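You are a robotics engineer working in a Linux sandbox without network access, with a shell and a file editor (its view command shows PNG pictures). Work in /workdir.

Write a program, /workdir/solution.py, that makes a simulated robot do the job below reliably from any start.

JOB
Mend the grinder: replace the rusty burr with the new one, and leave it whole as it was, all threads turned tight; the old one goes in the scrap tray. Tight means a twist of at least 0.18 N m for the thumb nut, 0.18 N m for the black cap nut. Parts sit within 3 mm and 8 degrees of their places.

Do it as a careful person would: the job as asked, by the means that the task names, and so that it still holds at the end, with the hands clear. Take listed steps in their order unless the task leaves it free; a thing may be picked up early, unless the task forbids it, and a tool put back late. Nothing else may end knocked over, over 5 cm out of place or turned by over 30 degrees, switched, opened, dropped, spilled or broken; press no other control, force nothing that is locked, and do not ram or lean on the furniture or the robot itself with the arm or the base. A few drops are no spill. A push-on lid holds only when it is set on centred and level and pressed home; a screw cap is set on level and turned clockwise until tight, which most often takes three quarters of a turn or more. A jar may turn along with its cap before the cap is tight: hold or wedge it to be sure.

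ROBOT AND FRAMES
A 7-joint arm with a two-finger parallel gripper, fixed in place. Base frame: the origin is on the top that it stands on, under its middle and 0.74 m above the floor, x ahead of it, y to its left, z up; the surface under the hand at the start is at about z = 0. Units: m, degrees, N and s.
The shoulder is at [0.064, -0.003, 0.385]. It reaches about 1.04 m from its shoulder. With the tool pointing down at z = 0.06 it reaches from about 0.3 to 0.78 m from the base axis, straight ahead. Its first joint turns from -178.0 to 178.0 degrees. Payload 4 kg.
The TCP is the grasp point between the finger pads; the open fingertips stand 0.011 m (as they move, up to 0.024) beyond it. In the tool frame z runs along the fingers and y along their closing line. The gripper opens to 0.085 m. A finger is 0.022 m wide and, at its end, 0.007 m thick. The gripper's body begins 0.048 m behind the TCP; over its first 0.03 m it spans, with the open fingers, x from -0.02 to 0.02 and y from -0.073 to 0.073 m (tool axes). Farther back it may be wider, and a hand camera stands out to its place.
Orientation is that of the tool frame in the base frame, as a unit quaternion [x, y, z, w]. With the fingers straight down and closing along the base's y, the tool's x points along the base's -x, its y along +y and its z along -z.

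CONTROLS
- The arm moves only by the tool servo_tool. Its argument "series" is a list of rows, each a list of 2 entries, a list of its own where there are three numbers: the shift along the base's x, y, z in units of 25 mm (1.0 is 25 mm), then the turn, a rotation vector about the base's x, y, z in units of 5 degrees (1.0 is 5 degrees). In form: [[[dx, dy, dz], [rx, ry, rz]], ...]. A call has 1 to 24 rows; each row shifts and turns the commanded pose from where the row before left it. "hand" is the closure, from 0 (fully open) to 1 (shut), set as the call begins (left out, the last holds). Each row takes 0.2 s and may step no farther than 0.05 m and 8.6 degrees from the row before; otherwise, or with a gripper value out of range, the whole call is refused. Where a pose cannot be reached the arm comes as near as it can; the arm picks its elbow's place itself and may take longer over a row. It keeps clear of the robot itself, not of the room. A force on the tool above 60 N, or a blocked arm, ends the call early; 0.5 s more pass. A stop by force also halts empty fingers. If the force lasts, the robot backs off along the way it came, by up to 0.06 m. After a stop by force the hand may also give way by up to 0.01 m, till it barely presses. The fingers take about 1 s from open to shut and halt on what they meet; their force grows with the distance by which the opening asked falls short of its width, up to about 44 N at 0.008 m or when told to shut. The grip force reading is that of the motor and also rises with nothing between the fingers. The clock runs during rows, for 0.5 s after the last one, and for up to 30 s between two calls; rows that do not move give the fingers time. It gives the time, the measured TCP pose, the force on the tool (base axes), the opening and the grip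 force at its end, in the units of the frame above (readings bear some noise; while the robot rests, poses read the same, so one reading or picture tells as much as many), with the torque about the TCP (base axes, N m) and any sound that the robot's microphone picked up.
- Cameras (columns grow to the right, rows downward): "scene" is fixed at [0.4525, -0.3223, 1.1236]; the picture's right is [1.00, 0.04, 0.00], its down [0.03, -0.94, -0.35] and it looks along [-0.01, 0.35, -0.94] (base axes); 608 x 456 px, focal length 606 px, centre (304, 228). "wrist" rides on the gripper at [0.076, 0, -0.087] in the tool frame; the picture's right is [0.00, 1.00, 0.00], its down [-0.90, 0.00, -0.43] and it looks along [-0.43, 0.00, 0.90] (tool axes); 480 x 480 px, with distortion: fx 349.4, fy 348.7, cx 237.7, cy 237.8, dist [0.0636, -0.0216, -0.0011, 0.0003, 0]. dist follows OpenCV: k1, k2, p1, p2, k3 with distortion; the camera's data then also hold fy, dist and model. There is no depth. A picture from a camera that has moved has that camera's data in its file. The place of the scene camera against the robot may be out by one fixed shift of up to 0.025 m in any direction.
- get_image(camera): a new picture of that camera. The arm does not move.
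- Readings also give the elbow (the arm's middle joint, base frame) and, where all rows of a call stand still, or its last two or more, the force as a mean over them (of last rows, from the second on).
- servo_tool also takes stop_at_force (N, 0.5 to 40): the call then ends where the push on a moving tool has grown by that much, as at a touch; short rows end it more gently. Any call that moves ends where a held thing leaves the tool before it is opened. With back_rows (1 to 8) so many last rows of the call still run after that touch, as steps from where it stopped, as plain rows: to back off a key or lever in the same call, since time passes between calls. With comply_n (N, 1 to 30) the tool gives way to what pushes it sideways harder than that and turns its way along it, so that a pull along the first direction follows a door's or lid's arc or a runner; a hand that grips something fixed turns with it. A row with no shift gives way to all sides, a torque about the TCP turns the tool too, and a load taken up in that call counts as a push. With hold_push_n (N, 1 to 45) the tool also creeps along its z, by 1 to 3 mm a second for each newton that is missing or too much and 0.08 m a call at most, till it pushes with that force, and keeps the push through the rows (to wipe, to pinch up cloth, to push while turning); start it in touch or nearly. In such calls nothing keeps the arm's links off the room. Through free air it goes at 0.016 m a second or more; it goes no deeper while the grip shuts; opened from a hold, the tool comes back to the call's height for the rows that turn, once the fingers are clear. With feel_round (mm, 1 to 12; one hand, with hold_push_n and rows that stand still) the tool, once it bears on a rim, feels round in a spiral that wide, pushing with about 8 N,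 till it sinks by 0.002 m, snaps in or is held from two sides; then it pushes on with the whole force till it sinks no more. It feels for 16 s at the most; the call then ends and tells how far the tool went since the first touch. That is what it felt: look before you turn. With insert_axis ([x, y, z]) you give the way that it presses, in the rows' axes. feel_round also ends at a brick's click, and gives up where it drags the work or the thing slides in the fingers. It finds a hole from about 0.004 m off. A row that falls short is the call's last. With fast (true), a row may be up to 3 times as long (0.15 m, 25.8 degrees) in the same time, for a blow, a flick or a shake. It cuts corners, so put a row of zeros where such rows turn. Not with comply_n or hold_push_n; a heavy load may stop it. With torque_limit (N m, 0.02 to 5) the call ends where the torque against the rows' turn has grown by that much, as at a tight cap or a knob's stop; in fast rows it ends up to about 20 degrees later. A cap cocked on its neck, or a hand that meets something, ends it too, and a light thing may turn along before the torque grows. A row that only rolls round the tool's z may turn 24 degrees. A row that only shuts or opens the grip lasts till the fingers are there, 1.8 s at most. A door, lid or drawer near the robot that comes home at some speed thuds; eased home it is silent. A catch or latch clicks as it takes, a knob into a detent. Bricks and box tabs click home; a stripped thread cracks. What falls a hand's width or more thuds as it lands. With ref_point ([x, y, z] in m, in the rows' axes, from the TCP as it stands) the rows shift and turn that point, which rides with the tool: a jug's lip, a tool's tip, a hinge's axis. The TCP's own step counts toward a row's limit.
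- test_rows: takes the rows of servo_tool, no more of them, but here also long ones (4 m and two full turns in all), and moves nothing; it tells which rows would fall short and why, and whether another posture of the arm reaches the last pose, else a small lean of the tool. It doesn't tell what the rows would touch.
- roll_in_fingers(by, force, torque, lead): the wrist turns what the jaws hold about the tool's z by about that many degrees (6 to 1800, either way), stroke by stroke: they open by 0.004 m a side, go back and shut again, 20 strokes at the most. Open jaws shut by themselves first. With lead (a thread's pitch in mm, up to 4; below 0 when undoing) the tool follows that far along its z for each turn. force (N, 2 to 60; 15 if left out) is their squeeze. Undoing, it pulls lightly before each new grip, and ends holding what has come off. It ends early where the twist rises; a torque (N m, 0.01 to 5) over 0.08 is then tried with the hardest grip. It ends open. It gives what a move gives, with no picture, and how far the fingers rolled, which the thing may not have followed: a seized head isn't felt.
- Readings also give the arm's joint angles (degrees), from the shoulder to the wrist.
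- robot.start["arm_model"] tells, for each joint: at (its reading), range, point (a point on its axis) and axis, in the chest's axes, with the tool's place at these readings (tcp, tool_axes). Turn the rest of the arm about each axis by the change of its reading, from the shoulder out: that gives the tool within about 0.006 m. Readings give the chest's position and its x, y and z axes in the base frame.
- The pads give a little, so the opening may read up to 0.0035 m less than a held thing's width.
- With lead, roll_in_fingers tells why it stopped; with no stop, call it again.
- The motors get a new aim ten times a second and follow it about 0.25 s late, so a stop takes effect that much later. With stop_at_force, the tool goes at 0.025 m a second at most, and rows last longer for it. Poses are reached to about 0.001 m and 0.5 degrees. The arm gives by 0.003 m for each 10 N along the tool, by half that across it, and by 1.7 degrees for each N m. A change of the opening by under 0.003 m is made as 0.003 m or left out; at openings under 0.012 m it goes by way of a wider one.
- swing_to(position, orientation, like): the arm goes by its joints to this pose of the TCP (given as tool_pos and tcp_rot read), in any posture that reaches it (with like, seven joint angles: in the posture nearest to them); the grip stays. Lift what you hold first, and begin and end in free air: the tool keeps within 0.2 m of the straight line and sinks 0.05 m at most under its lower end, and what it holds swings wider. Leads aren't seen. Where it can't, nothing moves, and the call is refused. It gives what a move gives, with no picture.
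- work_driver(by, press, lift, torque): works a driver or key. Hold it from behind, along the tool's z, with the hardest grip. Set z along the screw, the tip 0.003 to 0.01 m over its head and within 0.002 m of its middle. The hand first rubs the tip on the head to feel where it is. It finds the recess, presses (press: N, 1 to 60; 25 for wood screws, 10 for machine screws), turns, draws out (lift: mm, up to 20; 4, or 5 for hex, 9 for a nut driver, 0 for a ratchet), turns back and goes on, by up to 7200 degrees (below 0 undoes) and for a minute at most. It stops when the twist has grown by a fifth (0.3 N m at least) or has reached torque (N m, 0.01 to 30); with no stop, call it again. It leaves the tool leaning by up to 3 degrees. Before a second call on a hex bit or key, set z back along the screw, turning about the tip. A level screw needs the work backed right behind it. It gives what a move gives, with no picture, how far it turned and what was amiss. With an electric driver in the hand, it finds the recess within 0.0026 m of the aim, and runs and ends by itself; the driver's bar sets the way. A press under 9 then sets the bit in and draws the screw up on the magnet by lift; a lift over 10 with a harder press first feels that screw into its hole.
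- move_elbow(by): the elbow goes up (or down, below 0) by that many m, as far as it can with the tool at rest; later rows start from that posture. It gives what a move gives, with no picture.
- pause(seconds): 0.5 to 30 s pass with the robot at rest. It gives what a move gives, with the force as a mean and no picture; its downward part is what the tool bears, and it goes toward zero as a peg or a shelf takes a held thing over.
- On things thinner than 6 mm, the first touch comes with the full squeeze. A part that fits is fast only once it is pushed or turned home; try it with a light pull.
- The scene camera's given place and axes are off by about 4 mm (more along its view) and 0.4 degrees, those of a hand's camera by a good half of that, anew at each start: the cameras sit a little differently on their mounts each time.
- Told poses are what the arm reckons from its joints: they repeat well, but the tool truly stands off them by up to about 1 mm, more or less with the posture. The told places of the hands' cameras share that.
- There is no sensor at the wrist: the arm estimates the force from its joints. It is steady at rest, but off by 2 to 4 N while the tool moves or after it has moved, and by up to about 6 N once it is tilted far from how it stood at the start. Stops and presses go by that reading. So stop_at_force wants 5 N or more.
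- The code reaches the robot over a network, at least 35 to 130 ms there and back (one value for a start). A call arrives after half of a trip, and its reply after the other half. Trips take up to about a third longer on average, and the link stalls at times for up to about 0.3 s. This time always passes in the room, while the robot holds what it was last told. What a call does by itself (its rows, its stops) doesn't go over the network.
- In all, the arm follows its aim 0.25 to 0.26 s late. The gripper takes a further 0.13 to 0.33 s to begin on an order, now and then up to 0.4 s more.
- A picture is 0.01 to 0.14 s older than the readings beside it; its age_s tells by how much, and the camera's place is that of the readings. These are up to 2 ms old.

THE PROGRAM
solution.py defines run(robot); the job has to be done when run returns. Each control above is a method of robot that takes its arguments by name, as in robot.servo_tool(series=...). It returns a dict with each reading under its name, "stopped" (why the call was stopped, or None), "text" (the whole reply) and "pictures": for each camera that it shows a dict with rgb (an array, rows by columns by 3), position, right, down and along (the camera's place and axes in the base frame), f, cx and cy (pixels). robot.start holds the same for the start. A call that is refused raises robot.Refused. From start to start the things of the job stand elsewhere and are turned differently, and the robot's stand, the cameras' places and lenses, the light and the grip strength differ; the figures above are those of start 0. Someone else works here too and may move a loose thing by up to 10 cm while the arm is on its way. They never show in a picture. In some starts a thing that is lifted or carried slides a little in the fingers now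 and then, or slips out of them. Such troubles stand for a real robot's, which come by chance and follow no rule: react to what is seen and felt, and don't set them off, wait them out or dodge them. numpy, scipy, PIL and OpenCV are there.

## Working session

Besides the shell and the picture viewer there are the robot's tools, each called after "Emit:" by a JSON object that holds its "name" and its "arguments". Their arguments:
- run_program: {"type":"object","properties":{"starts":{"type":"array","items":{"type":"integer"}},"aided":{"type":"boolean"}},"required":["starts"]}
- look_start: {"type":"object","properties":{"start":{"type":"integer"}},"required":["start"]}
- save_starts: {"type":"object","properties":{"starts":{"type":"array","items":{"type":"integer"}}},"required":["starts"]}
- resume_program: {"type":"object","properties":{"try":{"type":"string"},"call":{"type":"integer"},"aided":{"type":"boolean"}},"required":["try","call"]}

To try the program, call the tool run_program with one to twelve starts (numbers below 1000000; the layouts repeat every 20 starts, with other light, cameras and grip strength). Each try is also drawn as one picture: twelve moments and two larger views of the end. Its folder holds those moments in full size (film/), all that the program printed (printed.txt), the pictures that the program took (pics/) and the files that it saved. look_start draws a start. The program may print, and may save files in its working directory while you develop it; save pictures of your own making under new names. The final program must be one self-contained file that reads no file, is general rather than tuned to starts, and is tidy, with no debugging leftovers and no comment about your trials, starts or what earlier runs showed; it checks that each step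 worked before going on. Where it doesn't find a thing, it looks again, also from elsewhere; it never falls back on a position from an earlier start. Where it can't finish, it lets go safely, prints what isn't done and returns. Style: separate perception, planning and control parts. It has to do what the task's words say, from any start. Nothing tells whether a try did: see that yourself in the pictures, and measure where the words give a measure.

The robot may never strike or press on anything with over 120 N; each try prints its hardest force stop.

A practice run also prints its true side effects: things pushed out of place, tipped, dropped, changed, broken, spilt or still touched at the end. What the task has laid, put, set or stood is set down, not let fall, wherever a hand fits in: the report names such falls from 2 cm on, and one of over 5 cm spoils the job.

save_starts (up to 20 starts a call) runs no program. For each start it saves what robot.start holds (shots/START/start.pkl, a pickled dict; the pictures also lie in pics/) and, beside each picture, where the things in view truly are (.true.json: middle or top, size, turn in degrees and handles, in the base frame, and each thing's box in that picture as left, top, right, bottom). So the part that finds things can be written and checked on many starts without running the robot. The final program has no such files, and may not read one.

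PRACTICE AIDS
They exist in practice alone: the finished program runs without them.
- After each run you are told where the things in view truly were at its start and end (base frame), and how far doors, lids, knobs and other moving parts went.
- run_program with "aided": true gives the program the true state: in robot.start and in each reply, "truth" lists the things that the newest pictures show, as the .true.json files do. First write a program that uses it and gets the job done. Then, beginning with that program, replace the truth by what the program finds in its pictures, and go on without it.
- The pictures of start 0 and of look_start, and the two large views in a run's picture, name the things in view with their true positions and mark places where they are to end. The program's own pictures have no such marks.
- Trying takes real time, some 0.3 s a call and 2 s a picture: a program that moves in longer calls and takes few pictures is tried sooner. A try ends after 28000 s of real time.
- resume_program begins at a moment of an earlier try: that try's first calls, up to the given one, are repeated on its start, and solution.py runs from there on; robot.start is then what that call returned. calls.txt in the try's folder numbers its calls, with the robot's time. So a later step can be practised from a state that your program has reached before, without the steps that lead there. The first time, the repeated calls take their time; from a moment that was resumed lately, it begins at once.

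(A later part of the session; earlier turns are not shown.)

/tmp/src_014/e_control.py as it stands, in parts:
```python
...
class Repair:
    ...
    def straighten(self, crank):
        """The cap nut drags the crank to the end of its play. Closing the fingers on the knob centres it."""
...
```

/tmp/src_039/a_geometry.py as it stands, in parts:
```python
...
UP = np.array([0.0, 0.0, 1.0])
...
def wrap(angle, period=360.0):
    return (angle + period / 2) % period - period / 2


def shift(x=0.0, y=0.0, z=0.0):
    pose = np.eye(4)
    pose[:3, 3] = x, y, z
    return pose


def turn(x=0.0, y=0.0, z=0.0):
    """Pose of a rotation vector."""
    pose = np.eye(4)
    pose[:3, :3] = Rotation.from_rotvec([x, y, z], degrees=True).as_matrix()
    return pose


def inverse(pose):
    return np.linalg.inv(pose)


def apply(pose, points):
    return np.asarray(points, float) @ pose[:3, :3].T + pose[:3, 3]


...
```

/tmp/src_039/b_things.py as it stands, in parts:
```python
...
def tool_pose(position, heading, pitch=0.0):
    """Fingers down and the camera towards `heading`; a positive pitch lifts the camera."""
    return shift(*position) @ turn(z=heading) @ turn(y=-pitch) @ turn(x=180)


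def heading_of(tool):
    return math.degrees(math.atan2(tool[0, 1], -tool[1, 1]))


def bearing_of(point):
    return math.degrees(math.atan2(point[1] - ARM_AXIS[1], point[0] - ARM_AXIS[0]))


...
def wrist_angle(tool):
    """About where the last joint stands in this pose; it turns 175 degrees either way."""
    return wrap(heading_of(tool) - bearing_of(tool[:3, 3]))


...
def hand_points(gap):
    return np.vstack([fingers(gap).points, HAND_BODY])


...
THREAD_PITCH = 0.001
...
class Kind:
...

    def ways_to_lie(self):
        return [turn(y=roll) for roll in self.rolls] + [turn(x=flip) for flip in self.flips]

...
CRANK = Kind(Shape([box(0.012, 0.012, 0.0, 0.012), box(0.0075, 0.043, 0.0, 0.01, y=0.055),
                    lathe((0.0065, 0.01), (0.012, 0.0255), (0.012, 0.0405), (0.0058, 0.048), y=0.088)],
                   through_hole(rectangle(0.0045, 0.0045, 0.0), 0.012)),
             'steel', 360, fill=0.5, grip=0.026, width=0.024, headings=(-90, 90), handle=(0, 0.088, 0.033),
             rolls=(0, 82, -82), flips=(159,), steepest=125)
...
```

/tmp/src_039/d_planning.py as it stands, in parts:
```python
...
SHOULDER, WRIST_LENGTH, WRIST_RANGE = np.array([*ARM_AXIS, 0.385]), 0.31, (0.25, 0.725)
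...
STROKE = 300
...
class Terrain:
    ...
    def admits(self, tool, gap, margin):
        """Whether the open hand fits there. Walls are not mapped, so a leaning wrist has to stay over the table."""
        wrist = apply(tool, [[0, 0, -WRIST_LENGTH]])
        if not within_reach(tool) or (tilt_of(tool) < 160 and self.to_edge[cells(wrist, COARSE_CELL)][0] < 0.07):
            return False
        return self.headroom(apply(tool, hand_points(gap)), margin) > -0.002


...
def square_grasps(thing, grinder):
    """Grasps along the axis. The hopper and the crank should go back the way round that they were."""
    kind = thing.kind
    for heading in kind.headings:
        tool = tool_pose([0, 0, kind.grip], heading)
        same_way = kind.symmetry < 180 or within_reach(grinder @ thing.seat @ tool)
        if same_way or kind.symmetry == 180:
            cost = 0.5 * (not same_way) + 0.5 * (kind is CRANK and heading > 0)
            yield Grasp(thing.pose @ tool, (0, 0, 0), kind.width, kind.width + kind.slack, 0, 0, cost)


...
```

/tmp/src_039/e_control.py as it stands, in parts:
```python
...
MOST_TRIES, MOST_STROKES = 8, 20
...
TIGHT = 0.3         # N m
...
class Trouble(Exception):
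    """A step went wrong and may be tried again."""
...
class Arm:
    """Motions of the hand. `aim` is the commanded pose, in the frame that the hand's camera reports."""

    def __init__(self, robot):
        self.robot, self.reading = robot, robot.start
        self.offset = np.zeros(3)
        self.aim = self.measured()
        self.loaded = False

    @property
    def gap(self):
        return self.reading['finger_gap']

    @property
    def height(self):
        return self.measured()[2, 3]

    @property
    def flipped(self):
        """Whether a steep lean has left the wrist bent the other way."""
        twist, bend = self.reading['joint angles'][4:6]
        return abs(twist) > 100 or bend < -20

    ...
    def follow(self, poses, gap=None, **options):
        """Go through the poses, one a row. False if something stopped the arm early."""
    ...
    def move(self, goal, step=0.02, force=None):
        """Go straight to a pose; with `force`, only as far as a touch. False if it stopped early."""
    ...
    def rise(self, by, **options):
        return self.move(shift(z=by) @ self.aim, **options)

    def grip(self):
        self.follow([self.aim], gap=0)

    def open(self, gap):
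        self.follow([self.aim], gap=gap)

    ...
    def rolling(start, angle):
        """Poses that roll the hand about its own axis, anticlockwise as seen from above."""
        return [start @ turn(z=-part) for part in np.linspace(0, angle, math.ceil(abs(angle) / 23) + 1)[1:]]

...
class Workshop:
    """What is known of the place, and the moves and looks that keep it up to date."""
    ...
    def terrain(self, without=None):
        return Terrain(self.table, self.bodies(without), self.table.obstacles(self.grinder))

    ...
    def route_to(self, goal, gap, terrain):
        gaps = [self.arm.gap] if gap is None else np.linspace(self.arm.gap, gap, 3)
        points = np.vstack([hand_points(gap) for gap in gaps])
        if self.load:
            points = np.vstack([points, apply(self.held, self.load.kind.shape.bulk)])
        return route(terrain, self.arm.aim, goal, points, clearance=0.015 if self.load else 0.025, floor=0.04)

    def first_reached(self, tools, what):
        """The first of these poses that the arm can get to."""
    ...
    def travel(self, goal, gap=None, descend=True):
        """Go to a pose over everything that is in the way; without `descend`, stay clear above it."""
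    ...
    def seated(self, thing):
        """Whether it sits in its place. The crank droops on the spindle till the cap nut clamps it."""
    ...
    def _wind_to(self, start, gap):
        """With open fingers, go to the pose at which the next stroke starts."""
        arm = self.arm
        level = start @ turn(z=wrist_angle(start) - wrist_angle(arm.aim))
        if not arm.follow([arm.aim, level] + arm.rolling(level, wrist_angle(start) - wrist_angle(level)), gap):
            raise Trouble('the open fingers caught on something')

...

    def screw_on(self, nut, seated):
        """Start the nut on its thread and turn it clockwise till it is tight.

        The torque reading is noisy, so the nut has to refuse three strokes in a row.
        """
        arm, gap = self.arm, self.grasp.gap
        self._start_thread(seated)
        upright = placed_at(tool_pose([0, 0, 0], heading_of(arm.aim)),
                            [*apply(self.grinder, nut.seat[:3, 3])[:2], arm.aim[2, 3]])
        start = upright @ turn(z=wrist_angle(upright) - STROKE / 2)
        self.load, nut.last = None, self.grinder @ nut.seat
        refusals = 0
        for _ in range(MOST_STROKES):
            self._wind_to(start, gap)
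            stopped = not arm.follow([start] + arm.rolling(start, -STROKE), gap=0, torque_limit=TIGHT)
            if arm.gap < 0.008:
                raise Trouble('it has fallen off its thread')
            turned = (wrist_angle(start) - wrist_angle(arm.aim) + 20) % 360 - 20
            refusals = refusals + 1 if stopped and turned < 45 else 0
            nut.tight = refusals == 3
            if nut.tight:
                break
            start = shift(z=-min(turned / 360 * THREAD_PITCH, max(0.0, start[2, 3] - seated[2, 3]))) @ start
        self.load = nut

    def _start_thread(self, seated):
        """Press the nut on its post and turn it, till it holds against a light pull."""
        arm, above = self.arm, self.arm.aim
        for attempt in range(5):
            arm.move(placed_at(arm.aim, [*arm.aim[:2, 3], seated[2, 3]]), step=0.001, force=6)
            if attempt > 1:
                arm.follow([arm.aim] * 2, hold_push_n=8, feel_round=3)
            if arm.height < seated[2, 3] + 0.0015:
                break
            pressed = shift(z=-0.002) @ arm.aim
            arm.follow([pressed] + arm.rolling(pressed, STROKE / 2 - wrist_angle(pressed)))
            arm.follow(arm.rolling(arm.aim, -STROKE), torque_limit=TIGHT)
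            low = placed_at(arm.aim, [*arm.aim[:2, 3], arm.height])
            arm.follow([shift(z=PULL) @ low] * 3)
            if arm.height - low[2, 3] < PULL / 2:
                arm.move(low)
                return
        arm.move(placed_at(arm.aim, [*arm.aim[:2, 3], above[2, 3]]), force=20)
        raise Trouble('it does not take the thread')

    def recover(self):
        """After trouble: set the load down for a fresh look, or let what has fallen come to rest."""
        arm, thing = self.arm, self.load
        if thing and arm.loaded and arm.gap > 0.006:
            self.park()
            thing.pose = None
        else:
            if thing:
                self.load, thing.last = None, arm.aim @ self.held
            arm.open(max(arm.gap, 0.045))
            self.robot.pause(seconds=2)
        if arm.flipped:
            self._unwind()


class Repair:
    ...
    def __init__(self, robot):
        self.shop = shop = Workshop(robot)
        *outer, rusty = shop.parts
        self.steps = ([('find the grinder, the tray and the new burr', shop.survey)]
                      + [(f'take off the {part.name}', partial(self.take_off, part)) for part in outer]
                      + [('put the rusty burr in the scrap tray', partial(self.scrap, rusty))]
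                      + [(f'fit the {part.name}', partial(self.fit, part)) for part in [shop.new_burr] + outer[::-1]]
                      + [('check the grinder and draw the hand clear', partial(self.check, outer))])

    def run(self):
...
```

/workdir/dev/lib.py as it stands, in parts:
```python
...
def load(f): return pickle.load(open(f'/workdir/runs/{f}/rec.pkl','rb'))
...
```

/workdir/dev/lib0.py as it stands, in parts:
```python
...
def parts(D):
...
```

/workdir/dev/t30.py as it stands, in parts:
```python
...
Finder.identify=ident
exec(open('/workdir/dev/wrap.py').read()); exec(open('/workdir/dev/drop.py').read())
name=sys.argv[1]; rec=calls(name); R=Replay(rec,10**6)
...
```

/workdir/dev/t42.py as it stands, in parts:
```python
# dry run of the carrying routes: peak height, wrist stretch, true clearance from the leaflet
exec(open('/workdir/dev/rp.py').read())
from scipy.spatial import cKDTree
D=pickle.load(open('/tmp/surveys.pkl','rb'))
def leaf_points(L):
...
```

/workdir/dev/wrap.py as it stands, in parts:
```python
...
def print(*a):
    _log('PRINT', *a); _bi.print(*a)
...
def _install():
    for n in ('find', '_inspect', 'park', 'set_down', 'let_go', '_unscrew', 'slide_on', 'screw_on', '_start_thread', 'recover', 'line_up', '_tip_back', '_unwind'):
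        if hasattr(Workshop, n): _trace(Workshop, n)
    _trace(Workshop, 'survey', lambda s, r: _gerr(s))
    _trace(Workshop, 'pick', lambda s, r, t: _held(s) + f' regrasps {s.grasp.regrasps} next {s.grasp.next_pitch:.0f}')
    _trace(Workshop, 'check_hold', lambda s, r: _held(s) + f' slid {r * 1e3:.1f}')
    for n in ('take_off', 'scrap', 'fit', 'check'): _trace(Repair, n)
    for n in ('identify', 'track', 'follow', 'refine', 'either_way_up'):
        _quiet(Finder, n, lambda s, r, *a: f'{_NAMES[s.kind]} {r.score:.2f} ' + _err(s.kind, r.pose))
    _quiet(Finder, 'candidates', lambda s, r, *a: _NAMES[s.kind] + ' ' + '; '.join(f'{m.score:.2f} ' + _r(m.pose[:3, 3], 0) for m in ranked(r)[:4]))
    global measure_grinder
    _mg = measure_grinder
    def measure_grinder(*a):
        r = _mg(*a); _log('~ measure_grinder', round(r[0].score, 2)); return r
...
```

```bash
cd /workdir; cat runs/041_start173/printed.txt | cut -c1-200 | head -16
```

```text
first stop  crank [0.296, -0.146, 0.168] y175.0 t0 | ap nut [0.34, -0.15, 0.167] y-33.0 t0 F [1.9, -2.3, 0.6] Tz 0.09 h -63 gap 0.0265 None
  open  crank [0.296, -0.146, 0.168] y175.0 t0 | ap nut [0.34, -0.15, 0.167] y-33.0 t0 F [0.8, -1.4, -0.1] Tz 0.13 h 122 gap 0.038 None
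  shut  crank [0.296, -0.146, 0.168] y175.0 t0 | ap nut [0.34, -0.15, 0.167] y-33.0 t0 F [0.7, -1.7, -0.1] Tz 0.12 h 122 gap 0.0267 None
  turned  crank [0.296, -0.146, 0.168] y175.0 t0 | ap nut [0.34, -0.15, 0.167] y-79.0 t0 F [0.8, -1.8, 1.9] Tz -0.22 h 78 gap 0.0267 stopped in row 4: the torque g
  open  crank [0.296, -0.146, 0.168] y175.0 t0 | ap nut [0.34, -0.15, 0.167] y-79.0 t0 F [0.7, -0.9, -0.6] Tz 0.09 h 123 gap 0.0375 None
  shut  crank [0.296, -0.146, 0.168] y175.0 t0 | ap nut [0.34, -0.15, 0.167] y-79.0 t0 F [1.3, -0.4, 0.6] Tz 0.17 h 123 gap 0.0267 None
  turned  crank [0.296, -0.146, 0.168] y175.0 t0 | ap nut [0.34, -0.15, 0.167] y-89.0 t0 F [2.7, -0.1, 0.5] Tz -0.18 h 108 gap 0.0265 stopped in row 3: the torque g
  open  crank [0.296, -0.146, 0.168] y175.0 t0 | ap nut [0.34, -0.15, 0.167] y-89.0 t0 F [0.1, -2.8, -0.4] Tz 0.0 h 123 gap 0.038 None
  shut  crank [0.296, -0.146, 0.168] y175.0 t0 | ap nut [0.34, -0.15, 0.167] y-89.0 t0 F [1.9, -1.6, 0.2] Tz -0.11 h 122 gap 0.0265 None
  turned  crank [0.296, -0.146, 0.168] y175.0 t0 | ap nut [0.34, -0.15, 0.167] y-91.0 t0 F [2.3, -1.5, 0.2] Tz -0.36 h 110 gap 0.0267 stopped in row 3: the torque g
  released  crank [0.296, -0.146, 0.168] y175.0 t0 | ap nut [0.34, -0.15, 0.167] y-91.0 t0 F [1.7, -1.9, -0.6] Tz 0.06 h 110 gap 0.038 None
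round knob  crank [0.296, -0.146, 0.168] y175.0 t0 | ap nut [0.34, -0.15, 0.167] y-91.0 t0 F [0.5, -1.0, 0.2] Tz 0.23 h 1 gap 0.05 None
shut on knob  crank [0.296, -0.148, 0.168] y177.0 t0 | ap nut [0.34, -0.15, 0.167] y-89.0 t0 F [1.2, 10.8, 4.2] Tz 0.31 h 1 gap 0.0235 None
waited  crank [0.296, -0.148, 0.168] y177.0 t0 | ap nut [0.34, -0.15, 0.167] y-89.0 t0 F [1.0, 10.4, 4.4] Tz 0.33 h 1 gap 0.0235 None
opened  crank [0.296, -0.148, 0.168] y177.0 t0 | ap nut [0.34, -0.15, 0.167] y-89.0 t0 F [1.5, -1.1, -1.0] Tz 0.11 h 1 gap 0.0505 None
  open  crank [0.296, -0.148, 0.168] y177.0 t0 | ap nut [0.34, -0.15, 0.167] y-89.0 t0 F [0.9, -1.5, -0.2] Tz 0.2 h 122 gap 0.0385 None
```

```bash
cd /workdir; python - <<'E'
p='src/b_things.py'
s=open(p).read()
s=s.replace("""    def ways_to_lie(self):
""","""    @property
    def gap(self):
        return self.width + self.slack

    def ways_to_lie(self):
""")
open(p,'w').write(s)

p='src/d_planning.py'
s=open(p).read()
s=s.replace("kind.width, kind.width + kind.slack, 0, 0, cost)","kind.width, kind.gap, 0, 0, cost)")
s+='''

def nut_pose(nut, grinder, wrist):
    """The upright hand round a nut that is in its seat."""
    place = apply(grinder @ nut.seat, nut.kind.grip * UP)
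    return tool_pose(place, bearing_of(place) + wrist)


def knob_poses(crank, gap, terrain):
    """Poses of the hand in which closing the fingers brings the crank's knob to its place."""
    tools = [crank.pose @ tool_pose(CRANK.handle + 0.012 * UP, heading) for heading in CRANK.headings]
    return sorted(filter(within_reach, tools), key=lambda tool: not terrain.admits(tool, gap, 0.0))
'''
open(p,'w').write(s)

p='src/e_control.py'
s=open(p).read()
a=s.index("    def screw_on(self, nut, seated):")
b=s.index("    def _start_thread(self, seated):")
s=s[:a]+'''    def screw_on(self, nut, seated):
        """Start the nut on its thread and turn it clockwise till it is tight."""
        self._start_thread(seated)
        self.load, nut.last = None, self.grinder @ nut.seat
        self._turn_down(nut, seated[2, 3])
        self.load = nut

    def _turn_down(self, nut, lowest):
        """The torque reading is noisy, so the nut has to refuse three strokes in a row to count as tight."""
        arm, start = self.arm, nut_pose(nut, self.grinder, STROKE / 2)
        start[2, 3], refusals = arm.aim[2, 3], 0
        for _ in range(MOST_STROKES):
            self._wind_to(start, nut.kind.gap)
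            stopped = not arm.follow([start] + arm.rolling(start, -STROKE), gap=0, torque_limit=TIGHT)
            if arm.gap < 0.008:
                raise Trouble('it has fallen off its thread')
            turned = (wrist_angle(start) - wrist_angle(arm.aim) + 20) % 360 - 20
            refusals = refusals + 1 if stopped and turned < 45 else 0
            nut.tight = refusals == 3
            if nut.tight:
                break
            start = shift(z=-min(turned / 360 * THREAD_PITCH, max(0.0, start[2, 3] - lowest))) @ start

'''+s[b:]
s=s.replace('''    def recover(self):
''','''    def straighten(self, crank, nut):
        """The cap nut drags the crank round within its play. Ease the nut, centre the knob and tighten again."""
        arm, gap = self.arm, CRANK.width + 0.032
        crank.pose = self.grinder @ crank.seat
        on_knob = self.first_reached(knob_poses(crank, gap, self.terrain()), 'its knob')[1]
        if nut.tight:
            with self._holding(nut_pose(nut, self.grinder, 0), nut.kind.gap):
                nut.tight = False
                arm.follow(arm.rolling(arm.aim, 90))
        with self._holding(on_knob, gap):
            self.robot.pause(seconds=0.5)
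        with self._holding(nut_pose(nut, self.grinder, 90), nut.kind.gap):
            self._turn_down(nut, arm.aim[2, 3])
        if not nut.tight:
            raise Trouble('the cap nut does not come tight')

    @contextlib.contextmanager
    def _holding(self, tool, gap):
        """Come down round a part that stays on the grinder and grip it; afterwards let go and draw back."""
        arm = self.arm
        self.travel(shift(z=0.04) @ tool, gap)
        if not arm.move(tool, force=8):
            raise Trouble('the fingers met something before they were round it')
        arm.grip()
        if arm.gap < 0.016:
            raise Trouble('the fingers did not close on it')
        yield
        arm.open(gap)
        arm.rise(0.04)

    def recover(self):
''')
s=s.replace('''                      + [('check the grinder and draw the hand clear', partial(self.check, outer))])
''','''                      + [('straighten the crank', partial(shop.straighten, crank, cap_nut)),
                         ('check the grinder and draw the hand clear', partial(self.check, outer))])
''')
s=s.replace('''        *outer, rusty = shop.parts
''','''        *outer, rusty = shop.parts
        cap_nut, crank = outer[:2]
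''')
open(p,'w').write(s)
p='dev/wrap.py'
s=open(p).read()
s=s.replace("'_tip_back', '_unwind'):","'_tip_back', '_unwind', 'straighten', '_turn_down'):")
open(p,'w').write(s)
E
awk 'length>120' src/*.py
cat > /tmp/t43.py <<'E'
exec(open('/workdir/dev/rp.py').read())
from scipy.spatial import cKDTree
D=pickle.load(open('/tmp/surveys.pkl','rb'))
def leaf_points(L):
    P=shift(*L['centre'][:2])@turn(z=L['yaw'])
    s,u=np.meshgrid(np.linspace(-.21,.21,106),np.linspace(0,1,75)); s,u=s.ravel(),u.ravel()
    return apply(P,np.vstack([np.column_stack([s,-0.0965+0.135*u,0.265*u]),np.column_stack([s,-0.0965+0.193*u,0*u+0.002])]))
class FakeRobot:
    start=dict(tool_pos=[.3,0,.3],tcp_rot=[0,1,0,0],finger_gap=0.04); Refused=KeyError
for lay in sorted(D):
    d=D[lay]; shop=Workshop(FakeRobot()); shop.table=d['table']; shop.grinder=G=d['grinder']; shop.tray.pose=d['tray']
    tree=cKDTree(leaf_points(d['leaf']))
    for p in shop.parts: p.pose=G@p.seat
    nut,crank=shop.parts[:2]; T=shop.terrain(); arm=shop.arm
    ks=knob_poses(crank,0.056,T)
    out=[]
    arm.aim=nut_pose(nut,G,90)@shift(z=-0.04)
    for goal in (shift(z=.04)@ks[0],shift(z=.04)@nut_pose(nut,G,90)):
        poses=shop.route_to(goal,0.056,T); pts=hand_points(0.056)
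        out.append((round(max(p[2,3] for p in poses),3),round(max(np.linalg.norm(apply(p,[0,0,-WRIST_LENGTH])-SHOULDER) for p in poses),3),round(1e3*min(tree.query(apply(p,pts))[0].min() for p in poses+[goal,shift(z=-.04)@goal]))))
        arm.aim=goal
    print(lay,[(round(wrist_angle(k)),round(heading_of(inverse(crank.pose)@k)),T.admits(k,0.056,0.0)) for k in ks],str(out).replace('np.float64',''))
E
python /tmp/t43.py
```

```text
0 [(-123, -90, True), (57, 90, True)] [((0.24), (0.49), 91), ((0.24), (0.49), 107)]
1 [(66, -90, True), (-114, 90, True)] [((0.239), (0.548), 131), ((0.239), (0.548), 153)]
2 [(67, -90, True), (-113, 90, False)] [((0.239), (0.588), 148), ((0.239), (0.588), 171)]
3 [(63, -90, True), (-117, 90, False)] [((0.24), (0.616), 105), ((0.24), (0.616), 127)]
4 [(-123, -90, True), (57, 90, False)] [((0.24), (0.492), 126), ((0.24), (0.492), 149)]
5 [(-106, -90, True), (74, 90, True)] [((0.24), (0.544), 115), ((0.24), (0.544), 138)]
6 [(-107, -90, True), (73, 90, False)] [((0.239), (0.538), 151), ((0.239), (0.538), 174)]
7 [(65, -90, True), (-115, 90, False)] [((0.239), (0.548), 105), ((0.239), (0.548), 128)]
8 [(71, -90, True), (-109, 90, False)] [((0.24), (0.542), 144), ((0.24), (0.542), 167)]
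9 [(65, -90, True), (-115, 90, True)] [((0.239), (0.549), 152), ((0.239), (0.549), 175)]
10 [(-123, -90, True), (57, 90, False)] [((0.239), (0.492), 97), ((0.239), (0.492), 120)]
11 [(67, -90, True), (-113, 90, False)] [((0.239), (0.589), 128), ((0.239), (0.589), 151)]
12 [(57, -90, True), (-123, 90, True)] [((0.239), (0.539), 187), ((0.239), (0.539), 210)]
13 [(38, -90, True), (-142, 90, True)] [((0.239), (0.352), 140), ((0.239), (0.352), 163)]
14 [(-107, -90, True), (73, 90, True)] [((0.239), (0.539), 85), ((0.239), (0.539), 106)]
15 [(80, -90, True), (-100, 90, False)] [((0.24), (0.552), 101), ((0.24), (0.552), 124)]
16 [(62, -90, True), (-118, 90, True)] [((0.239), (0.614), 90), ((0.239), (0.614), 110)]
17 [(-107, -90, True), (73, 90, True)] [((0.24), (0.538), 71), ((0.24), (0.538), 92)]
18 [(63, -90, True), (-117, 90, True)] [((0.239), (0.614), 87), ((0.239), (0.614), 105)]
19 [(67, -90, True), (-113, 90, True)] [((0.239), (0.589), 172), ((0.239), (0.589), 195)]
```

```bash
cd /workdir; python - <<'E'
p='src/d_planning.py'
s=open(p).read()
s=s.replace("    return sorted(filter(within_reach, tools), key=lambda tool: not terrain.admits(tool, gap, 0.0))\n","    return [tool for tool in tools if terrain.admits(tool, gap, 0.0)]\n")
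open(p,'w').write(s)
p='src/e_control.py'
s=open(p).read()
a=s.index("    def straighten(self, crank, nut):")
b=s.index("    def recover(self):")
s=s[:a]+'''    def straighten(self, crank, nut):
        """The cap nut drags the crank round within its play. Ease the nut, centre the knob and tighten again."""
        arm, wide = self.arm, CRANK.width + 0.032
        crank.pose = self.grinder @ crank.seat
        on_knob = self.first_reached(knob_poses(crank, wide, self.terrain()), 'its knob')[1]
        if nut.tight:
            self._close_on(nut_pose(nut, self.grinder, 0), nut.kind.gap)
            nut.tight = False
            arm.follow(arm.rolling(arm.aim, 90))
        self._close_on(on_knob, wide)
        self._close_on(nut_pose(nut, self.grinder, 90), nut.kind.gap)
        self._turn_down(nut, arm.aim[2, 3])
        arm.open(nut.kind.gap)
        arm.rise(0.04)
        if not nut.tight:
            raise Trouble('the cap nut does not come tight')

    def _close_on(self, tool, gap):
        """Open the fingers, come down round a part that stays on the grinder and grip it."""
        arm = self.arm
        arm.open(gap)
        self.travel(shift(z=0.04) @ tool)
        if not arm.move(tool, force=8):
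            raise Trouble('the fingers met something before they were round it')
        arm.grip()
        if arm.gap < 0.016:
            raise Trouble('the fingers did not close on it')

'''+s[b:]
open(p,'w').write(s)
E
awk 'length>120' src/*.py
cat > /tmp/cases.py <<'E'
_CASES = [('039_start173', 406, 'fit the cap nut', None, 3)]
E
cat dev/resume.py /tmp/cases.py > /tmp/extra.py; dev/mk.sh dev
```

```text
1928 solution.py
```

Emit:
{"name": "run_program", "arguments": {"starts": [193,184,183,185]}}

```text
start 193: the program ran to its end; ended at 1221 s after 589 calls; force stops 0; side effects: none; picture: runs/042_start193/film.png
truly, at the start (base frame, m): new burr middle [0.494, 0.004, 0.018], turned 77.0 degrees; grinder hopper middle [0.34, -0.15, 0.1], turned 90.0 degrees; black collar middle [0.34, -0.15, 0.137], turned 90.0 degrees; grinder crank middle [0.296, -0.15, 0.168], turned 180.0 degrees; thumb nut middle [0.34, -0.235, 0.087], turned 90.0 degrees; thumb nut middle [0.34, -0.065, 0.087], turned 90.0 degrees; black cap nut middle [0.34, -0.15, 0.167], turned 90.0 degrees; rusty burr middle [0.34, -0.15, 0.088], turned 90.0 degrees; bmill scrap top [0.34, 0.2, 0.004], turned 90.0 degrees; leaflet middle [0.128, -0.436, 0.133], turned 103.0 degrees
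truly, at the end (base frame, m): new burr middle [0.339, -0.15, 0.088], turned 90.0 degrees; grinder hopper middle [0.34, -0.15, 0.1], turned 90.0 degrees; black collar middle [0.341, -0.15, 0.137], turned 120.0 degrees; grinder crank middle [0.297, -0.15, 0.168], turned 180.0 degrees; thumb nut middle [0.34, -0.235, 0.087], turned 170.0 degrees; thumb nut middle [0.34, -0.065, 0.087], turned -71.0 degrees; black cap nut middle [0.34, -0.15, 0.167], turned -61.0 degrees; rusty burr middle [0.34, 0.2, 0.022], turned 156.0 degrees; bmill scrap top [0.34, 0.2, 0.004], turned 90.0 degrees; leaflet middle [0.128, -0.436, 0.133], turned 103.0 degrees
Trouble while trying to take off the crank: it slipped out of the fingers.
Trouble while trying to take off the left thumb nut: it slipped out of the fingers.
Trouble while trying to fit the hopper: it has slid in the fingers.
Trouble while trying to fit the hopper: it has slid in the fingers.
Trouble while trying to fit the right thumb nut: it has slid in the fingers.
Trouble while trying to fit the crank: it slipped out of the fingers.
Done: the burr is changed, the threads are tight and the old burr is in the tray.

start 184: the program ran to its end; ended at 1231 s after 555 calls; force stops 0; side effects: none; picture: runs/042_start184/film.png
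truly, at the start (base frame, m): new burr middle [0.634, -0.017, 0.018], turned -141.0 degrees; grinder hopper middle [0.45, 0.16, 0.1], turned 0.0 degrees; black collar middle [0.45, 0.16, 0.137], turned 0.0 degrees; grinder crank middle [0.45, 0.204, 0.168], turned 90.0 degrees; thumb nut middle [0.365, 0.16, 0.087], turned 0.0 degrees; thumb nut middle [0.535, 0.16, 0.087], turned 0.0 degrees; black cap nut middle [0.45, 0.16, 0.167], turned 0.0 degrees; rusty burr middle [0.45, 0.16, 0.088], turned 0.0 degrees; bmill scrap top [0.8, 0.16, 0.004], turned 0.0 degrees; leaflet middle [0.289, 0.404, 0.133], turned 3.0 degrees
truly, at the end (base frame, m): new burr middle [0.45, 0.159, 0.088], turned -90.0 degrees; grinder hopper middle [0.45, 0.16, 0.1], turned 0.0 degrees; black collar middle [0.449, 0.159, 0.137], turned -86.0 degrees; grinder crank middle [0.45, 0.203, 0.168], turned 90.0 degrees; thumb nut middle [0.365, 0.16, 0.087], turned 170.0 degrees; thumb nut middle [0.535, 0.16, 0.087], turned -144.0 degrees; black cap nut middle [0.45, 0.16, 0.167], turned 156.0 degrees; rusty burr middle [0.799, 0.159, 0.022], turned -1.0 degrees; bmill scrap top [0.8, 0.16, 0.004], turned 0.0 degrees; leaflet middle [0.289, 0.404, 0.133], turned 3.0 degrees
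Trouble while trying to take off the cap nut: it slipped out of the fingers.
Trouble while trying to fit the right thumb nut: it is not where it was expected.
Trouble while trying to fit the right thumb nut: it slipped out of the fingers.
Done: the burr is changed, the threads are tight and the old burr is in the tray.

start 183: the program ran to its end; ended at 1125 s after 462 calls; force stops 0; side effects: none; picture: runs/042_start183/film.png
truly, at the start (base frame, m): new burr middle [0.511, 0.457, 0.018], turned 105.0 degrees; grinder hopper middle [0.55, 0.34, 0.1], turned -180.0 degrees; black collar middle [0.55, 0.34, 0.137], turned 180.0 degrees; grinder crank middle [0.55, 0.296, 0.168], turned -90.0 degrees; thumb nut middle [0.635, 0.34, 0.087], turned -180.0 degrees; thumb nut middle [0.465, 0.34, 0.087], turned -180.0 degrees; black cap nut middle [0.55, 0.34, 0.167], turned -180.0 degrees; rusty burr middle [0.55, 0.34, 0.088], turned -180.0 degrees; bmill scrap top [0.2, 0.34, 0.004], turned 180.0 degrees
truly, at the end (base frame, m): new burr middle [0.55, 0.34, 0.088], turned 89.0 degrees; grinder hopper middle [0.55, 0.34, 0.1], turned 180.0 degrees; black collar middle [0.55, 0.341, 0.137], turned 162.0 degrees; grinder crank middle [0.55, 0.297, 0.168], turned -90.0 degrees; thumb nut middle [0.635, 0.34, 0.087], turned 13.0 degrees; thumb nut middle [0.465, 0.34, 0.087], turned 28.0 degrees; black cap nut middle [0.55, 0.34, 0.167], turned 47.0 degrees; rusty burr middle [0.2, 0.34, 0.022], turned -142.0 degrees; bmill scrap top [0.2, 0.34, 0.004], turned -180.0 degrees; leaflet middle [0.677, 0.103, 0.133], turned 176.0 degrees
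Done: the burr is changed, the threads are tight and the old burr is in the tray.

start 185: the program ran to its end; ended at 1177 s after 524 calls; force stops 0; side effects: none; picture: runs/042_start185/film.png
truly, at the start (base frame, m): new burr middle [0.232, -0.681, 0.018], turned 141.0 degrees; grinder hopper middle [0.11, -0.5, 0.1], turned -90.0 degrees; black collar middle [0.11, -0.5, 0.137], turned -90.0 degrees; grinder crank middle [0.154, -0.5, 0.168], turned 0.0 degrees; thumb nut middle [0.11, -0.415, 0.087], turned -90.0 degrees; thumb nut middle [0.11, -0.585, 0.087], turned -90.0 degrees; black cap nut middle [0.11, -0.5, 0.167], turned -90.0 degrees; rusty burr middle [0.11, -0.5, 0.088], turned -90.0 degrees; bmill scrap top [0.105, -0.718, 0.004], turned 151.0 degrees
truly, at the end (base frame, m): new burr middle [0.11, -0.5, 0.088], turned -180.0 degrees; grinder hopper middle [0.11, -0.5, 0.1], turned -90.0 degrees; black collar middle [0.109, -0.5, 0.137], turned -129.0 degrees; grinder crank middle [0.154, -0.5, 0.168], turned 0.0 degrees; thumb nut middle [0.11, -0.415, 0.087], turned 103.0 degrees; thumb nut middle [0.11, -0.585, 0.087], turned 65.0 degrees; black cap nut middle [0.11, -0.5, 0.167], turned 122.0 degrees; rusty burr middle [0.105, -0.718, 0.022], turned -101.0 degrees; bmill scrap top [0.105, -0.718, 0.004], turned 151.0 degrees; scrap tray middle [0.105, -0.718, 0.015], turned 151.0 degrees; leaflet middle [0.341, -0.244, 0.133], turned -88.0 degrees
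Trouble while trying to take off the right thumb nut: it slipped out of the fingers.
Trouble while trying to fit the hopper: it slipped out of the fingers.
Trouble while trying to fit the right thumb nut: it slipped out of the fingers.
Done: the burr is changed, the threads are tight and the old burr is in the tray.
```

```bash
cd /workdir; for s in 193 184 183 185; do echo == $s; awk '/STRAIGHTEN/{f=1} /CHECK$/{f=0} f' runs/042_start$s/log.txt | cut -c1-190 | grep -v "'hand': 0.55\|'hand': 0.34" ; done | head -90
```

```text
== 193
 552 1149.0 STRAIGHTEN crank cap nut
 555 1154.8   . servo 21 d[0.2,0.8,-8.8] r[0.0,-0.0,-148.0]  -> p[340.5,-150.3,224.5] h-28 F[0.7,-2.2,-0.6] Tz0.1 g37.9 J-40,23,40,-24  
 556 1155.8   . servo 2 d[0.0,0.0,-1.8] r[0.0,0.0,0.0] {'stop_at_force': 10} -> p[340.7,-150.6,222.4] h-28 F[0.6,-2.2,-0.1] Tz0.25 g37.9 J-40,23,40,-25  
 557 1158.1   . servo 4 d[0.0,0.0,-40.0] r[0.0,0.0,0.0] {'stop_at_force': 8} -> p[340.2,-150.7,182.2] h-28 F[0.7,-1.3,0.4] Tz0.19 g37.9 J-34,29,32,-30  
 558 1159.5   . servo 1 d[0.0,0.0,0.0] r[0.0,0.0,0.0] {'hand': 1.0} -> p[340.5,-150.3,182.4] h-28 F[1.6,0.5,0.5] Tz0.33 g26.9 J-34,29,32,-30  
 559 1161.1   . servo 4 d[0.0,0.0,0.0] r[0.0,0.0,90.0]  -> p[340.6,-149.9,183.1] h62 F[0.3,2.7,-0.4] Tz0.18 g26.9 J-80,65,62,22  
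 561 1164.0   . servo 3 d[0.0,0.0,39.0] r[0.0,0.0,0.0]  -> p[339.9,-150.3,221.8] h62 F[0.8,-1.6,-0.2] Tz-0.3 g55.9 J-85,58,66,27  
 562 1166.6   . servo 10 d[-88.0,-0.2,6.0] r[0.0,0.0,-62.0]  -> p[252.3,-150.5,228.0] h-0 F[1.1,-1.4,0.9] Tz0.22 g55.9 J-82,47,50,-18  
 563 1168.9   . servo 4 d[0.0,0.0,-40.0] r[0.0,0.0,0.0] {'stop_at_force': 8} -> p[252.7,-150.2,187.7] h0 F[0.6,-2.0,-0.1] Tz0.14 g55.9 J-70,57,43,-26  
 564 1170.5   . servo 1 d[0.0,0.0,0.0] r[0.0,0.0,0.0] {'hand': 1.0} -> p[252.6,-150.2,187.8] h0 F[0.1,-1.7,0.8] Tz0.16 g24.0 J-70,56,43,-26  
 566 1173.2   . servo 4 d[0.0,0.0,50.8] r[0.0,0.0,0.0]  -> p[252.0,-150.3,238.8] h0 F[0.2,-1.6,-0.2] Tz-0.04 g38.4 J-84,44,52,-15  
 567 1175.7   . servo 10 d[88.0,0.2,-14.0] r[0.0,0.0,62.0]  -> p[340.7,-150.9,224.4] h62 F[-0.8,-1.7,0.6] Tz0.03 g38.4 J-85,57,66,27  
 568 1176.7   . servo 2 d[0.0,0.0,-1.8] r[0.0,0.0,0.0] {'stop_at_force': 10} -> p[340.4,-150.9,222.7] h62 F[-0.7,-1.5,0.8] Tz0.14 g38.4 J-85,58,66,27  
 569 1179.0   . servo 4 d[0.0,0.0,-40.0] r[0.0,0.0,0.0] {'stop_at_force': 8} -> p[340.3,-150.4,182.9] h62 F[0.1,-1.5,0.4] Tz0.0 g38.4 J-79,65,62,22  
 570 1180.3   . servo 1 d[0.0,0.0,0.0] r[0.0,0.0,0.0] {'hand': 1.0} -> p[340.1,-150.3,183.1] h62 F[-0.6,-1.2,1.2] Tz-0.03 g26.9 J-79,64,62,22  
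 570 1180.3   _TURN_DOWN cap nut
 572 1185.1     . servo 15 d[0.0,0.0,0.0] r[0.0,0.0,-300.0] {'torque_limit': 0.3, 'hand': 1.0} -> p[340.2,-150.1,182.9] h71 F[1.4,-0.6,-0.3] Tz0.17 g26.9 J-61,52,45,45 STOP stopped in row 4:
 574 1189.1     . servo 15 d[0.0,0.0,0.0] r[0.0,0.0,-300.0] {'torque_limit': 0.3, 'hand': 1.0} -> p[340.2,-149.5,182.3] h92 F[0.7,-1.5,1.3] Tz-0.12 g26.9 J-67,57,50,61 STOP stopped in row 4:
 576 1192.7     . servo 15 d[0.0,0.0,0.0] r[0.0,0.0,-300.0] {'torque_limit': 0.3, 'hand': 1.0} -> p[340.1,-149.1,183.3] h110 F[2.1,0.0,-1.6] Tz0.01 g26.9 J-67,56,50,79 STOP stopped in row 3:
 578 1196.2     . servo 15 d[0.0,0.0,0.0] r[0.0,0.0,-300.0] {'torque_limit': 0.3, 'hand': 1.0} -> p[340.5,-150.6,183.3] h109 F[1.1,-0.1,0.1] Tz-0.14 g26.4 J-61,52,45,84 STOP stopped in row 3
 580 1198.8   . servo 4 d[0.0,0.0,40.0] r[0.0,0.0,0.0]  -> p[340.5,-150.5,223.7] h110 F[-0.2,-2.6,-0.3] Tz-0.03 g38.4 J-68,44,51,91  
== 184
 516 1149.4 STRAIGHTEN crank cap nut
 519 1155.3   . servo 21 d[-1.1,0.1,-9.2] r[0.0,0.0,-150.0]  -> p[449.8,160.2,224.6] h22 F[-1.1,1.2,-0.2] Tz-0.05 g38.1 J-25,17,47,-16  
 520 1156.3   . servo 2 d[0.0,0.0,-1.8] r[0.0,0.0,0.0] {'stop_at_force': 10} -> p[449.7,160.6,222.8] h22 F[1.0,0.7,-0.2] Tz-0.09 g38.1 J-25,17,46,-16  
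 521 1158.6   . servo 4 d[0.0,0.0,-40.0] r[0.0,0.0,0.0] {'stop_at_force': 8} -> p[449.2,160.6,182.8] h22 F[0.3,1.5,0.4] Tz0.0 g38.1 J-24,21,40,-20  
 522 1160.0   . servo 1 d[0.0,0.0,0.0] r[0.0,0.0,0.0] {'hand': 1.0} -> p[449.4,160.2,183.0] h22 F[0.3,0.0,0.8] Tz0.2 g26.7 J-24,21,40,-20  
 523 1161.9   . servo 4 d[0.0,0.0,0.0] r[0.0,0.0,90.0]  -> p[450.8,159.1,183.6] h112 F[0.0,-2.0,0.8] Tz-0.1 g26.7 J-68,59,62,37  
 525 1164.5   . servo 3 d[0.0,0.0,39.0] r[0.0,0.0,0.0]  -> p[449.1,160.6,222.1] h112 F[-0.7,1.2,-2.6] Tz-0.02 g56.1 J-71,54,66,41  
 526 1169.8   . servo 24 d[1.5,77.5,14.0] r[0.0,0.0,-179.0]  -> p[450.6,238.0,235.9] h-67 F[-0.7,1.1,-0.8] Tz-0.25 g56.1 J-26,18,52,-114  
 527 1171.2   . servo 4 d[-0.9,10.5,-8.0] r[0.0,0.0,-23.0]  -> p[450.4,248.8,228.0] h-91 F[-0.8,-0.3,-1.1] Tz-0.16 g56.1 J-19,13,50,-135  
 528 1173.6   . servo 4 d[0.0,0.0,-40.0] r[0.0,0.0,0.0] {'stop_at_force': 8} -> p[450.2,248.3,187.8] h-91 F[-1.4,0.6,0.3] Tz0.1 g56.1 J-18,15,45,-136  
 529 1175.2   . servo 1 d[0.0,0.0,0.0] r[0.0,0.0,0.0] {'hand': 1.0} -> p[450.3,248.4,188.2] h-91 F[-1.1,0.6,0.9] Tz0.1 g23.9 J-18,15,45,-136  
 531 1177.9   . servo 4 d[0.0,0.0,50.8] r[0.0,0.0,0.0]  -> p[450.0,248.6,239.1] h-91 F[-0.4,0.9,-0.8] Tz-0.04 g38.4 J-19,13,52,-134  
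 532 1183.3   . servo 24 d[0.5,-78.2,-12.4] r[0.0,0.0,179.0]  -> p[450.4,170.5,226.9] h89 F[-1.7,1.9,-1.2] Tz0.06 g38.4 J-66,49,63,21  
 533 1184.7   . servo 4 d[-1.0,-9.8,-1.6] r[0.0,0.0,23.0]  -> p[449.4,160.6,225.2] h112 F[-2.0,1.0,-1.2] Tz-0.19 g38.4 J-72,53,66,41  
 534 1185.7   . servo 2 d[0.0,0.0,-1.8] r[0.0,0.0,0.0] {'stop_at_force': 10} -> p[449.4,161.0,223.1] h112 F[-0.2,0.3,-0.3] Tz0.0 g38.4 J-72,54,66,40  
 535 1188.0   . servo 4 d[0.0,0.0,-40.0] r[0.0,0.0,0.0] {'stop_at_force': 8} -> p[448.9,160.5,183.2] h112 F[-1.5,0.4,1.0] Tz-0.03 g38.4 J-67,58,62,38  
 536 1189.2   . servo 1 d[0.0,0.0,0.0] r[0.0,0.0,0.0] {'hand': 1.0} -> p[450.0,161.1,183.0] h112 F[1.3,2.8,-0.1] Tz-0.03 g26.7 J-67,58,61,38  
 536 1189.2   _TURN_DOWN cap nut
 538 1194.1     . servo 15 d[0.0,0.0,0.0] r[0.0,0.0,-300.0] {'torque_limit': 0.3, 'hand': 1.0} -> p[450.1,161.1,182.8] h103 F[-2.8,0.4,-0.5] Tz-0.31 g26.7 J-37,32,44,51 STOP stopped in row 5
 540 1198.2     . servo 15 d[0.0,0.0,0.0] r[0.0,0.0,-300.0] {'torque_limit': 0.3, 'hand': 1.0} -> p[449.1,160.9,183.0] h169 F[-2.7,1.4,1.5] Tz-0.34 g26.7 J-68,59,63,94 STOP stopped in row 3:
 542 1202.2     . servo 15 d[0.0,0.0,0.0] r[0.0,0.0,-300.0] {'torque_limit': 0.3, 'hand': 1.0} -> p[451.1,160.1,183.5] h136 F[-1.1,-0.4,0.2] Tz-0.35 g26.7 J-45,39,47,78 STOP stopped in row 4
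 544 1205.7     . servo 15 d[0.0,0.0,0.0] r[0.0,0.0,-300.0] {'torque_limit': 0.3, 'hand': 1.0} -> p[449.4,160.8,183.0] h166 F[-3.4,1.7,0.6] Tz-0.07 g26.4 J-65,56,60,94 STOP stopped in row 3:
 546 1208.4   . servo 4 d[0.0,0.0,40.0] r[0.0,0.0,0.0]  -> p[450.4,159.8,223.0] h167 F[-0.9,1.3,-1.6] Tz-0.22 g37.5 J-69,51,64,98  
== 183
 425 1053.3 STRAIGHTEN crank cap nut
 428 1059.1   . servo 21 d[0.1,0.2,-9.1] r[-0.0,-0.0,-148.0]  -> p[550.2,339.8,225.3] h35 F[-0.7,1.8,0.9] Tz-0.03 g38.4 J-45,38,72,-23  
 429 1060.1   . servo 2 d[0.0,0.0,-1.8] r[0.0,0.0,0.0] {'stop_at_force': 10} -> p[550.0,340.2,222.7] h35 F[0.2,2.2,1.1] Tz0.0 g38.4 J-45,38,72,-23  
 430 1062.4   . servo 4 d[0.0,0.0,-40.0] r[0.0,0.0,0.0] {'stop_at_force': 8} -> p[550.6,339.8,182.8] h35 F[0.3,1.2,1.1] Tz0.01 g38.4 J-43,39,68,-24  
 431 1063.8   . servo 1 d[0.0,0.0,0.0] r[0.0,0.0,0.0] {'hand': 1.0} -> p[550.5,340.0,183.0] h35 F[-0.4,1.7,2.3] Tz0.06 g26.9 J-43,39,68,-24  
 432 1066.0   . servo 4 d[0.0,0.0,0.0] r[0.0,0.0,90.0]  -> p[550.4,339.7,183.2] h125 F[-1.4,1.3,1.1] Tz-0.02 g26.9 J-69,62,80,55  
 434 1068.7   . servo 3 d[0.0,0.0,39.0] r[0.0,0.0,0.0]  -> p[550.1,340.2,221.8] h125 F[0.1,1.1,-0.1] Tz-0.01 g55.6 J-70,60,83,56  
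 435 1070.7   . servo 7 d[0.2,-88.0,6.0] r[0.0,0.0,-35.0]  -> p[550.6,251.8,228.5] h90 F[-1.2,1.1,-0.6] Tz-0.11 g55.6 J-68,55,78,26  
 436 1073.0   . servo 4 d[0.0,0.0,-40.0] r[0.0,0.0,0.0] {'stop_at_force': 8} -> p[549.9,251.9,188.0] h91 F[1.3,0.9,1.0] Tz0.02 g55.6 J-65,57,73,24  
 437 1074.6   . servo 1 d[0.0,0.0,0.0] r[0.0,0.0,0.0] {'hand': 1.0} -> p[550.6,251.8,188.2] h91 F[0.3,0.2,1.5] Tz-0.06 g24.0 J-65,57,73,25  
 439 1077.1   . servo 4 d[0.0,0.0,50.8] r[0.0,0.0,0.0]  -> p[550.0,251.9,238.7] h91 F[-0.6,1.7,0.2] Tz-0.12 g38.4 J-68,54,78,27  
 440 1079.1   . servo 7 d[-0.2,88.0,-14.0] r[0.0,0.0,35.0]  -> p[550.7,339.8,225.1] h125 F[-0.5,0.8,-0.8] Tz-0.08 g38.4 J-70,60,84,57  
 441 1080.0   . servo 2 d[0.0,0.0,-1.8] r[0.0,0.0,0.0] {'stop_at_force': 10} -> p[550.4,339.7,222.7] h125 F[-1.6,-0.3,-0.1] Tz-0.06 g38.4 J-70,60,83,56  
 442 1082.4   . servo 4 d[0.0,0.0,-40.0] r[0.0,0.0,0.0] {'stop_at_force': 8} -> p[550.2,339.9,182.4] h125 F[-0.7,1.0,1.2] Tz-0.07 g38.4 J-69,62,80,55  
 443 1083.7   . servo 1 d[0.0,0.0,0.0] r[0.0,0.0,0.0] {'hand': 1.0} -> p[550.2,340.0,183.5] h125 F[-1.9,0.8,2.0] Tz-0.09 g26.9 J-69,62,80,55  
 443 1083.7   _TURN_DOWN cap nut
 445 1088.3     . servo 15 d[0.0,0.0,0.0] r[0.0,0.0,-300.0] {'torque_limit': 0.3, 'hand': 1.0} -> p[549.8,340.6,183.1] h135 F[-1.1,0.4,1.2] Tz-0.27 g26.0 J-44,40,68,75 STOP stopped in row 5:
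 447 1092.5     . servo 15 d[0.0,0.0,0.0] r[0.0,0.0,-300.0] {'torque_limit': 0.3, 'hand': 1.0} -> p[550.5,339.9,182.9] h163 F[-1.1,2.5,-2.1] Tz-0.26 g26.9 J-51,46,71,101 STOP stopped in row 
 449 1096.0     . servo 15 d[0.0,0.0,0.0] r[0.0,0.0,-300.0] {'torque_limit': 0.3, 'hand': 1.0} -> p[550.3,339.9,182.6] h172 F[-1.7,0.1,1.6] Tz-0.23 g26.4 J-56,51,73,107 STOP stopped in row 3
 451 1099.6     . servo 15 d[0.0,0.0,0.0] r[0.0,0.0,-300.0] {'torque_limit': 0.3, 'hand': 1.0} -> p[549.5,340.0,183.2] h159 F[-2.0,-0.3,1.9] Tz-0.33 g26.9 J-42,37,67,101 STOP stopped in row 
 453 1102.3   . servo 4 d[0.0,0.0,40.0] r[0.0,0.0,0.0]  -> p[549.8,339.7,223.7] h160 F[1.0,1.8,-1.1] Tz-0.18 g37.6 J-43,36,71,103  
== 185
 485 1098.1 STRAIGHTEN crank cap nut
 488 1103.9   . servo 21 d[0.3,0.0,-8.1] r[0.0,0.0,-146.0]  -> p[110.0,-500.4,225.8] h-84 F[2.0,2.5,-1.0] Tz-0.08 g37.5 J-11,8,54,-7  
 489 1104.9   . servo 2 d[0.0,0.0,-1.8] r[0.0,0.0,0.0] {'stop_at_force': 10} -> p[110.1,-500.4,224.6] h-84 F[2.2,2.8,-1.4] Tz-0.06 g37.5 J-11,8,54,-7  
 490 1107.2   . servo 4 d[0.0,0.0,-40.0] r[0.0,0.0,0.0] {'stop_at_force': 8} -> p[109.7,-500.1,184.1] h-84 F[2.4,3.2,0.0] Tz0.0 g37.5 J-10,9,48,-7  
 491 1108.5   . servo 1 d[0.0,0.0,0.0] r[0.0,0.0,0.0] {'hand': 1.0} -> p[110.0,-500.2,184.3] h-84 F[2.7,3.1,0.3] Tz-0.18 g26.3 J-10,9,48,-7  
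 492 1110.1   . servo 4 d[0.0,0.0,0.0] r[0.0,0.0,90.0]  -> p[109.5,-500.1,184.6] h6 F[4.6,4.1,-1.2] Tz0.16 g26.9 J-73,64,74,42  
 494 1112.7   . servo 3 d[0.0,0.0,39.0] r[0.0,0.0,0.0]  -> p[109.9,-500.1,224.1] h5 F[2.7,0.5,-1.0] Tz-0.11 g56.0 J-74,59,78,44  
 495 1118.0   . servo 24 d[84.3,-0.2,14.0] r[0.0,0.0,-178.0]  -> p[194.2,-500.9,238.1] h-173 F[-0.6,2.1,0.6] Tz-0.15 g56.0 J-36,27,61,-119  
 496 1119.0   . servo 2 d[3.7,0.3,-8.0] r[0.0,0.0,-8.0]  -> p[197.0,-500.0,229.4] h-180 F[1.4,2.3,-1.7] Tz-0.02 g56.0 J-34,26,59,-126  
 497 1121.3   . servo 4 d[0.0,0.0,-40.0] r[0.0,0.0,0.0] {'stop_at_force': 8} -> p[197.5,-500.0,189.7] h-180 F[2.4,1.1,-1.5] Tz0.11 g56.0 J-32,28,54,-128  
 498 1122.9   . servo 1 d[0.0,0.0,0.0] r[0.0,0.0,0.0] {'hand': 1.0} -> p[197.6,-500.0,189.8] h-180 F[2.7,0.9,-1.1] Tz0.13 g24.1 J-32,28,54,-127  
 500 1125.4   . servo 4 d[0.0,0.0,50.8] r[0.0,0.0,0.0]  -> p[197.5,-500.3,240.3] h-180 F[0.9,2.8,-0.7] Tz-0.1 g38.4 J-35,26,61,-126  
 501 1130.8   . servo 24 d[-84.4,-0.4,-13.4] r[0.0,0.0,178.0]  -> p[112.9,-500.8,227.3] h-2 F[1.1,1.1,-2.1] Tz-0.16 g38.4 J-75,59,77,37  
 502 1131.7   . servo 2 d[-3.6,0.3,-0.6] r[0.0,0.0,8.0]  -> p[109.3,-500.5,225.8] h6 F[1.0,3.0,0.8] Tz-0.01 g38.4 J-76,60,78,45  
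 503 1132.7   . servo 2 d[0.0,0.0,-1.8] r[0.0,0.0,0.0] {'stop_at_force': 10} -> p[109.6,-500.4,225.0] h6 F[1.0,2.5,0.6] Tz-0.04 g38.4 J-75,60,78,45  
 504 1135.0   . servo 4 d[0.0,0.0,-40.0] r[0.0,0.0,0.0] {'stop_at_force': 8} -> p[109.5,-500.5,184.0] h6 F[0.8,1.2,-1.1] Tz0.09 g38.4 J-73,63,74,42  
 505 1136.3   . servo 1 d[0.0,0.0,0.0] r[0.0,0.0,0.0] {'hand': 1.0} -> p[109.5,-500.1,184.1] h6 F[0.6,2.2,-0.8] Tz0.07 g26.9 J-73,63,74,42  
 505 1136.3   _TURN_DOWN cap nut
 507 1141.2     . servo 15 d[0.0,0.0,0.0] r[0.0,0.0,-300.0] {'torque_limit': 0.3, 'hand': 1.0} -> p[110.0,-500.2,184.1] h-0 F[2.2,1.0,0.3] Tz-0.04 g26.3 J-39,34,55,56 STOP stopped in row 6: 
 509 1145.3     . servo 15 d[0.0,0.0,0.0] r[0.0,0.0,-300.0] {'torque_limit': 0.3, 'hand': 1.0} -> p[109.3,-500.6,184.4] h48 F[2.5,1.9,0.3] Tz-0.28 g26.3 J-54,47,61,96 STOP stopped in row 3: 
 511 1148.8     . servo 15 d[0.0,0.0,0.0] r[0.0,0.0,-300.0] {'torque_limit': 0.3, 'hand': 1.0} -> p[110.0,-500.3,183.6] h56 F[1.7,2.2,-1.9] Tz-0.37 g26.9 J-59,52,64,100 STOP stopped in row 3
```

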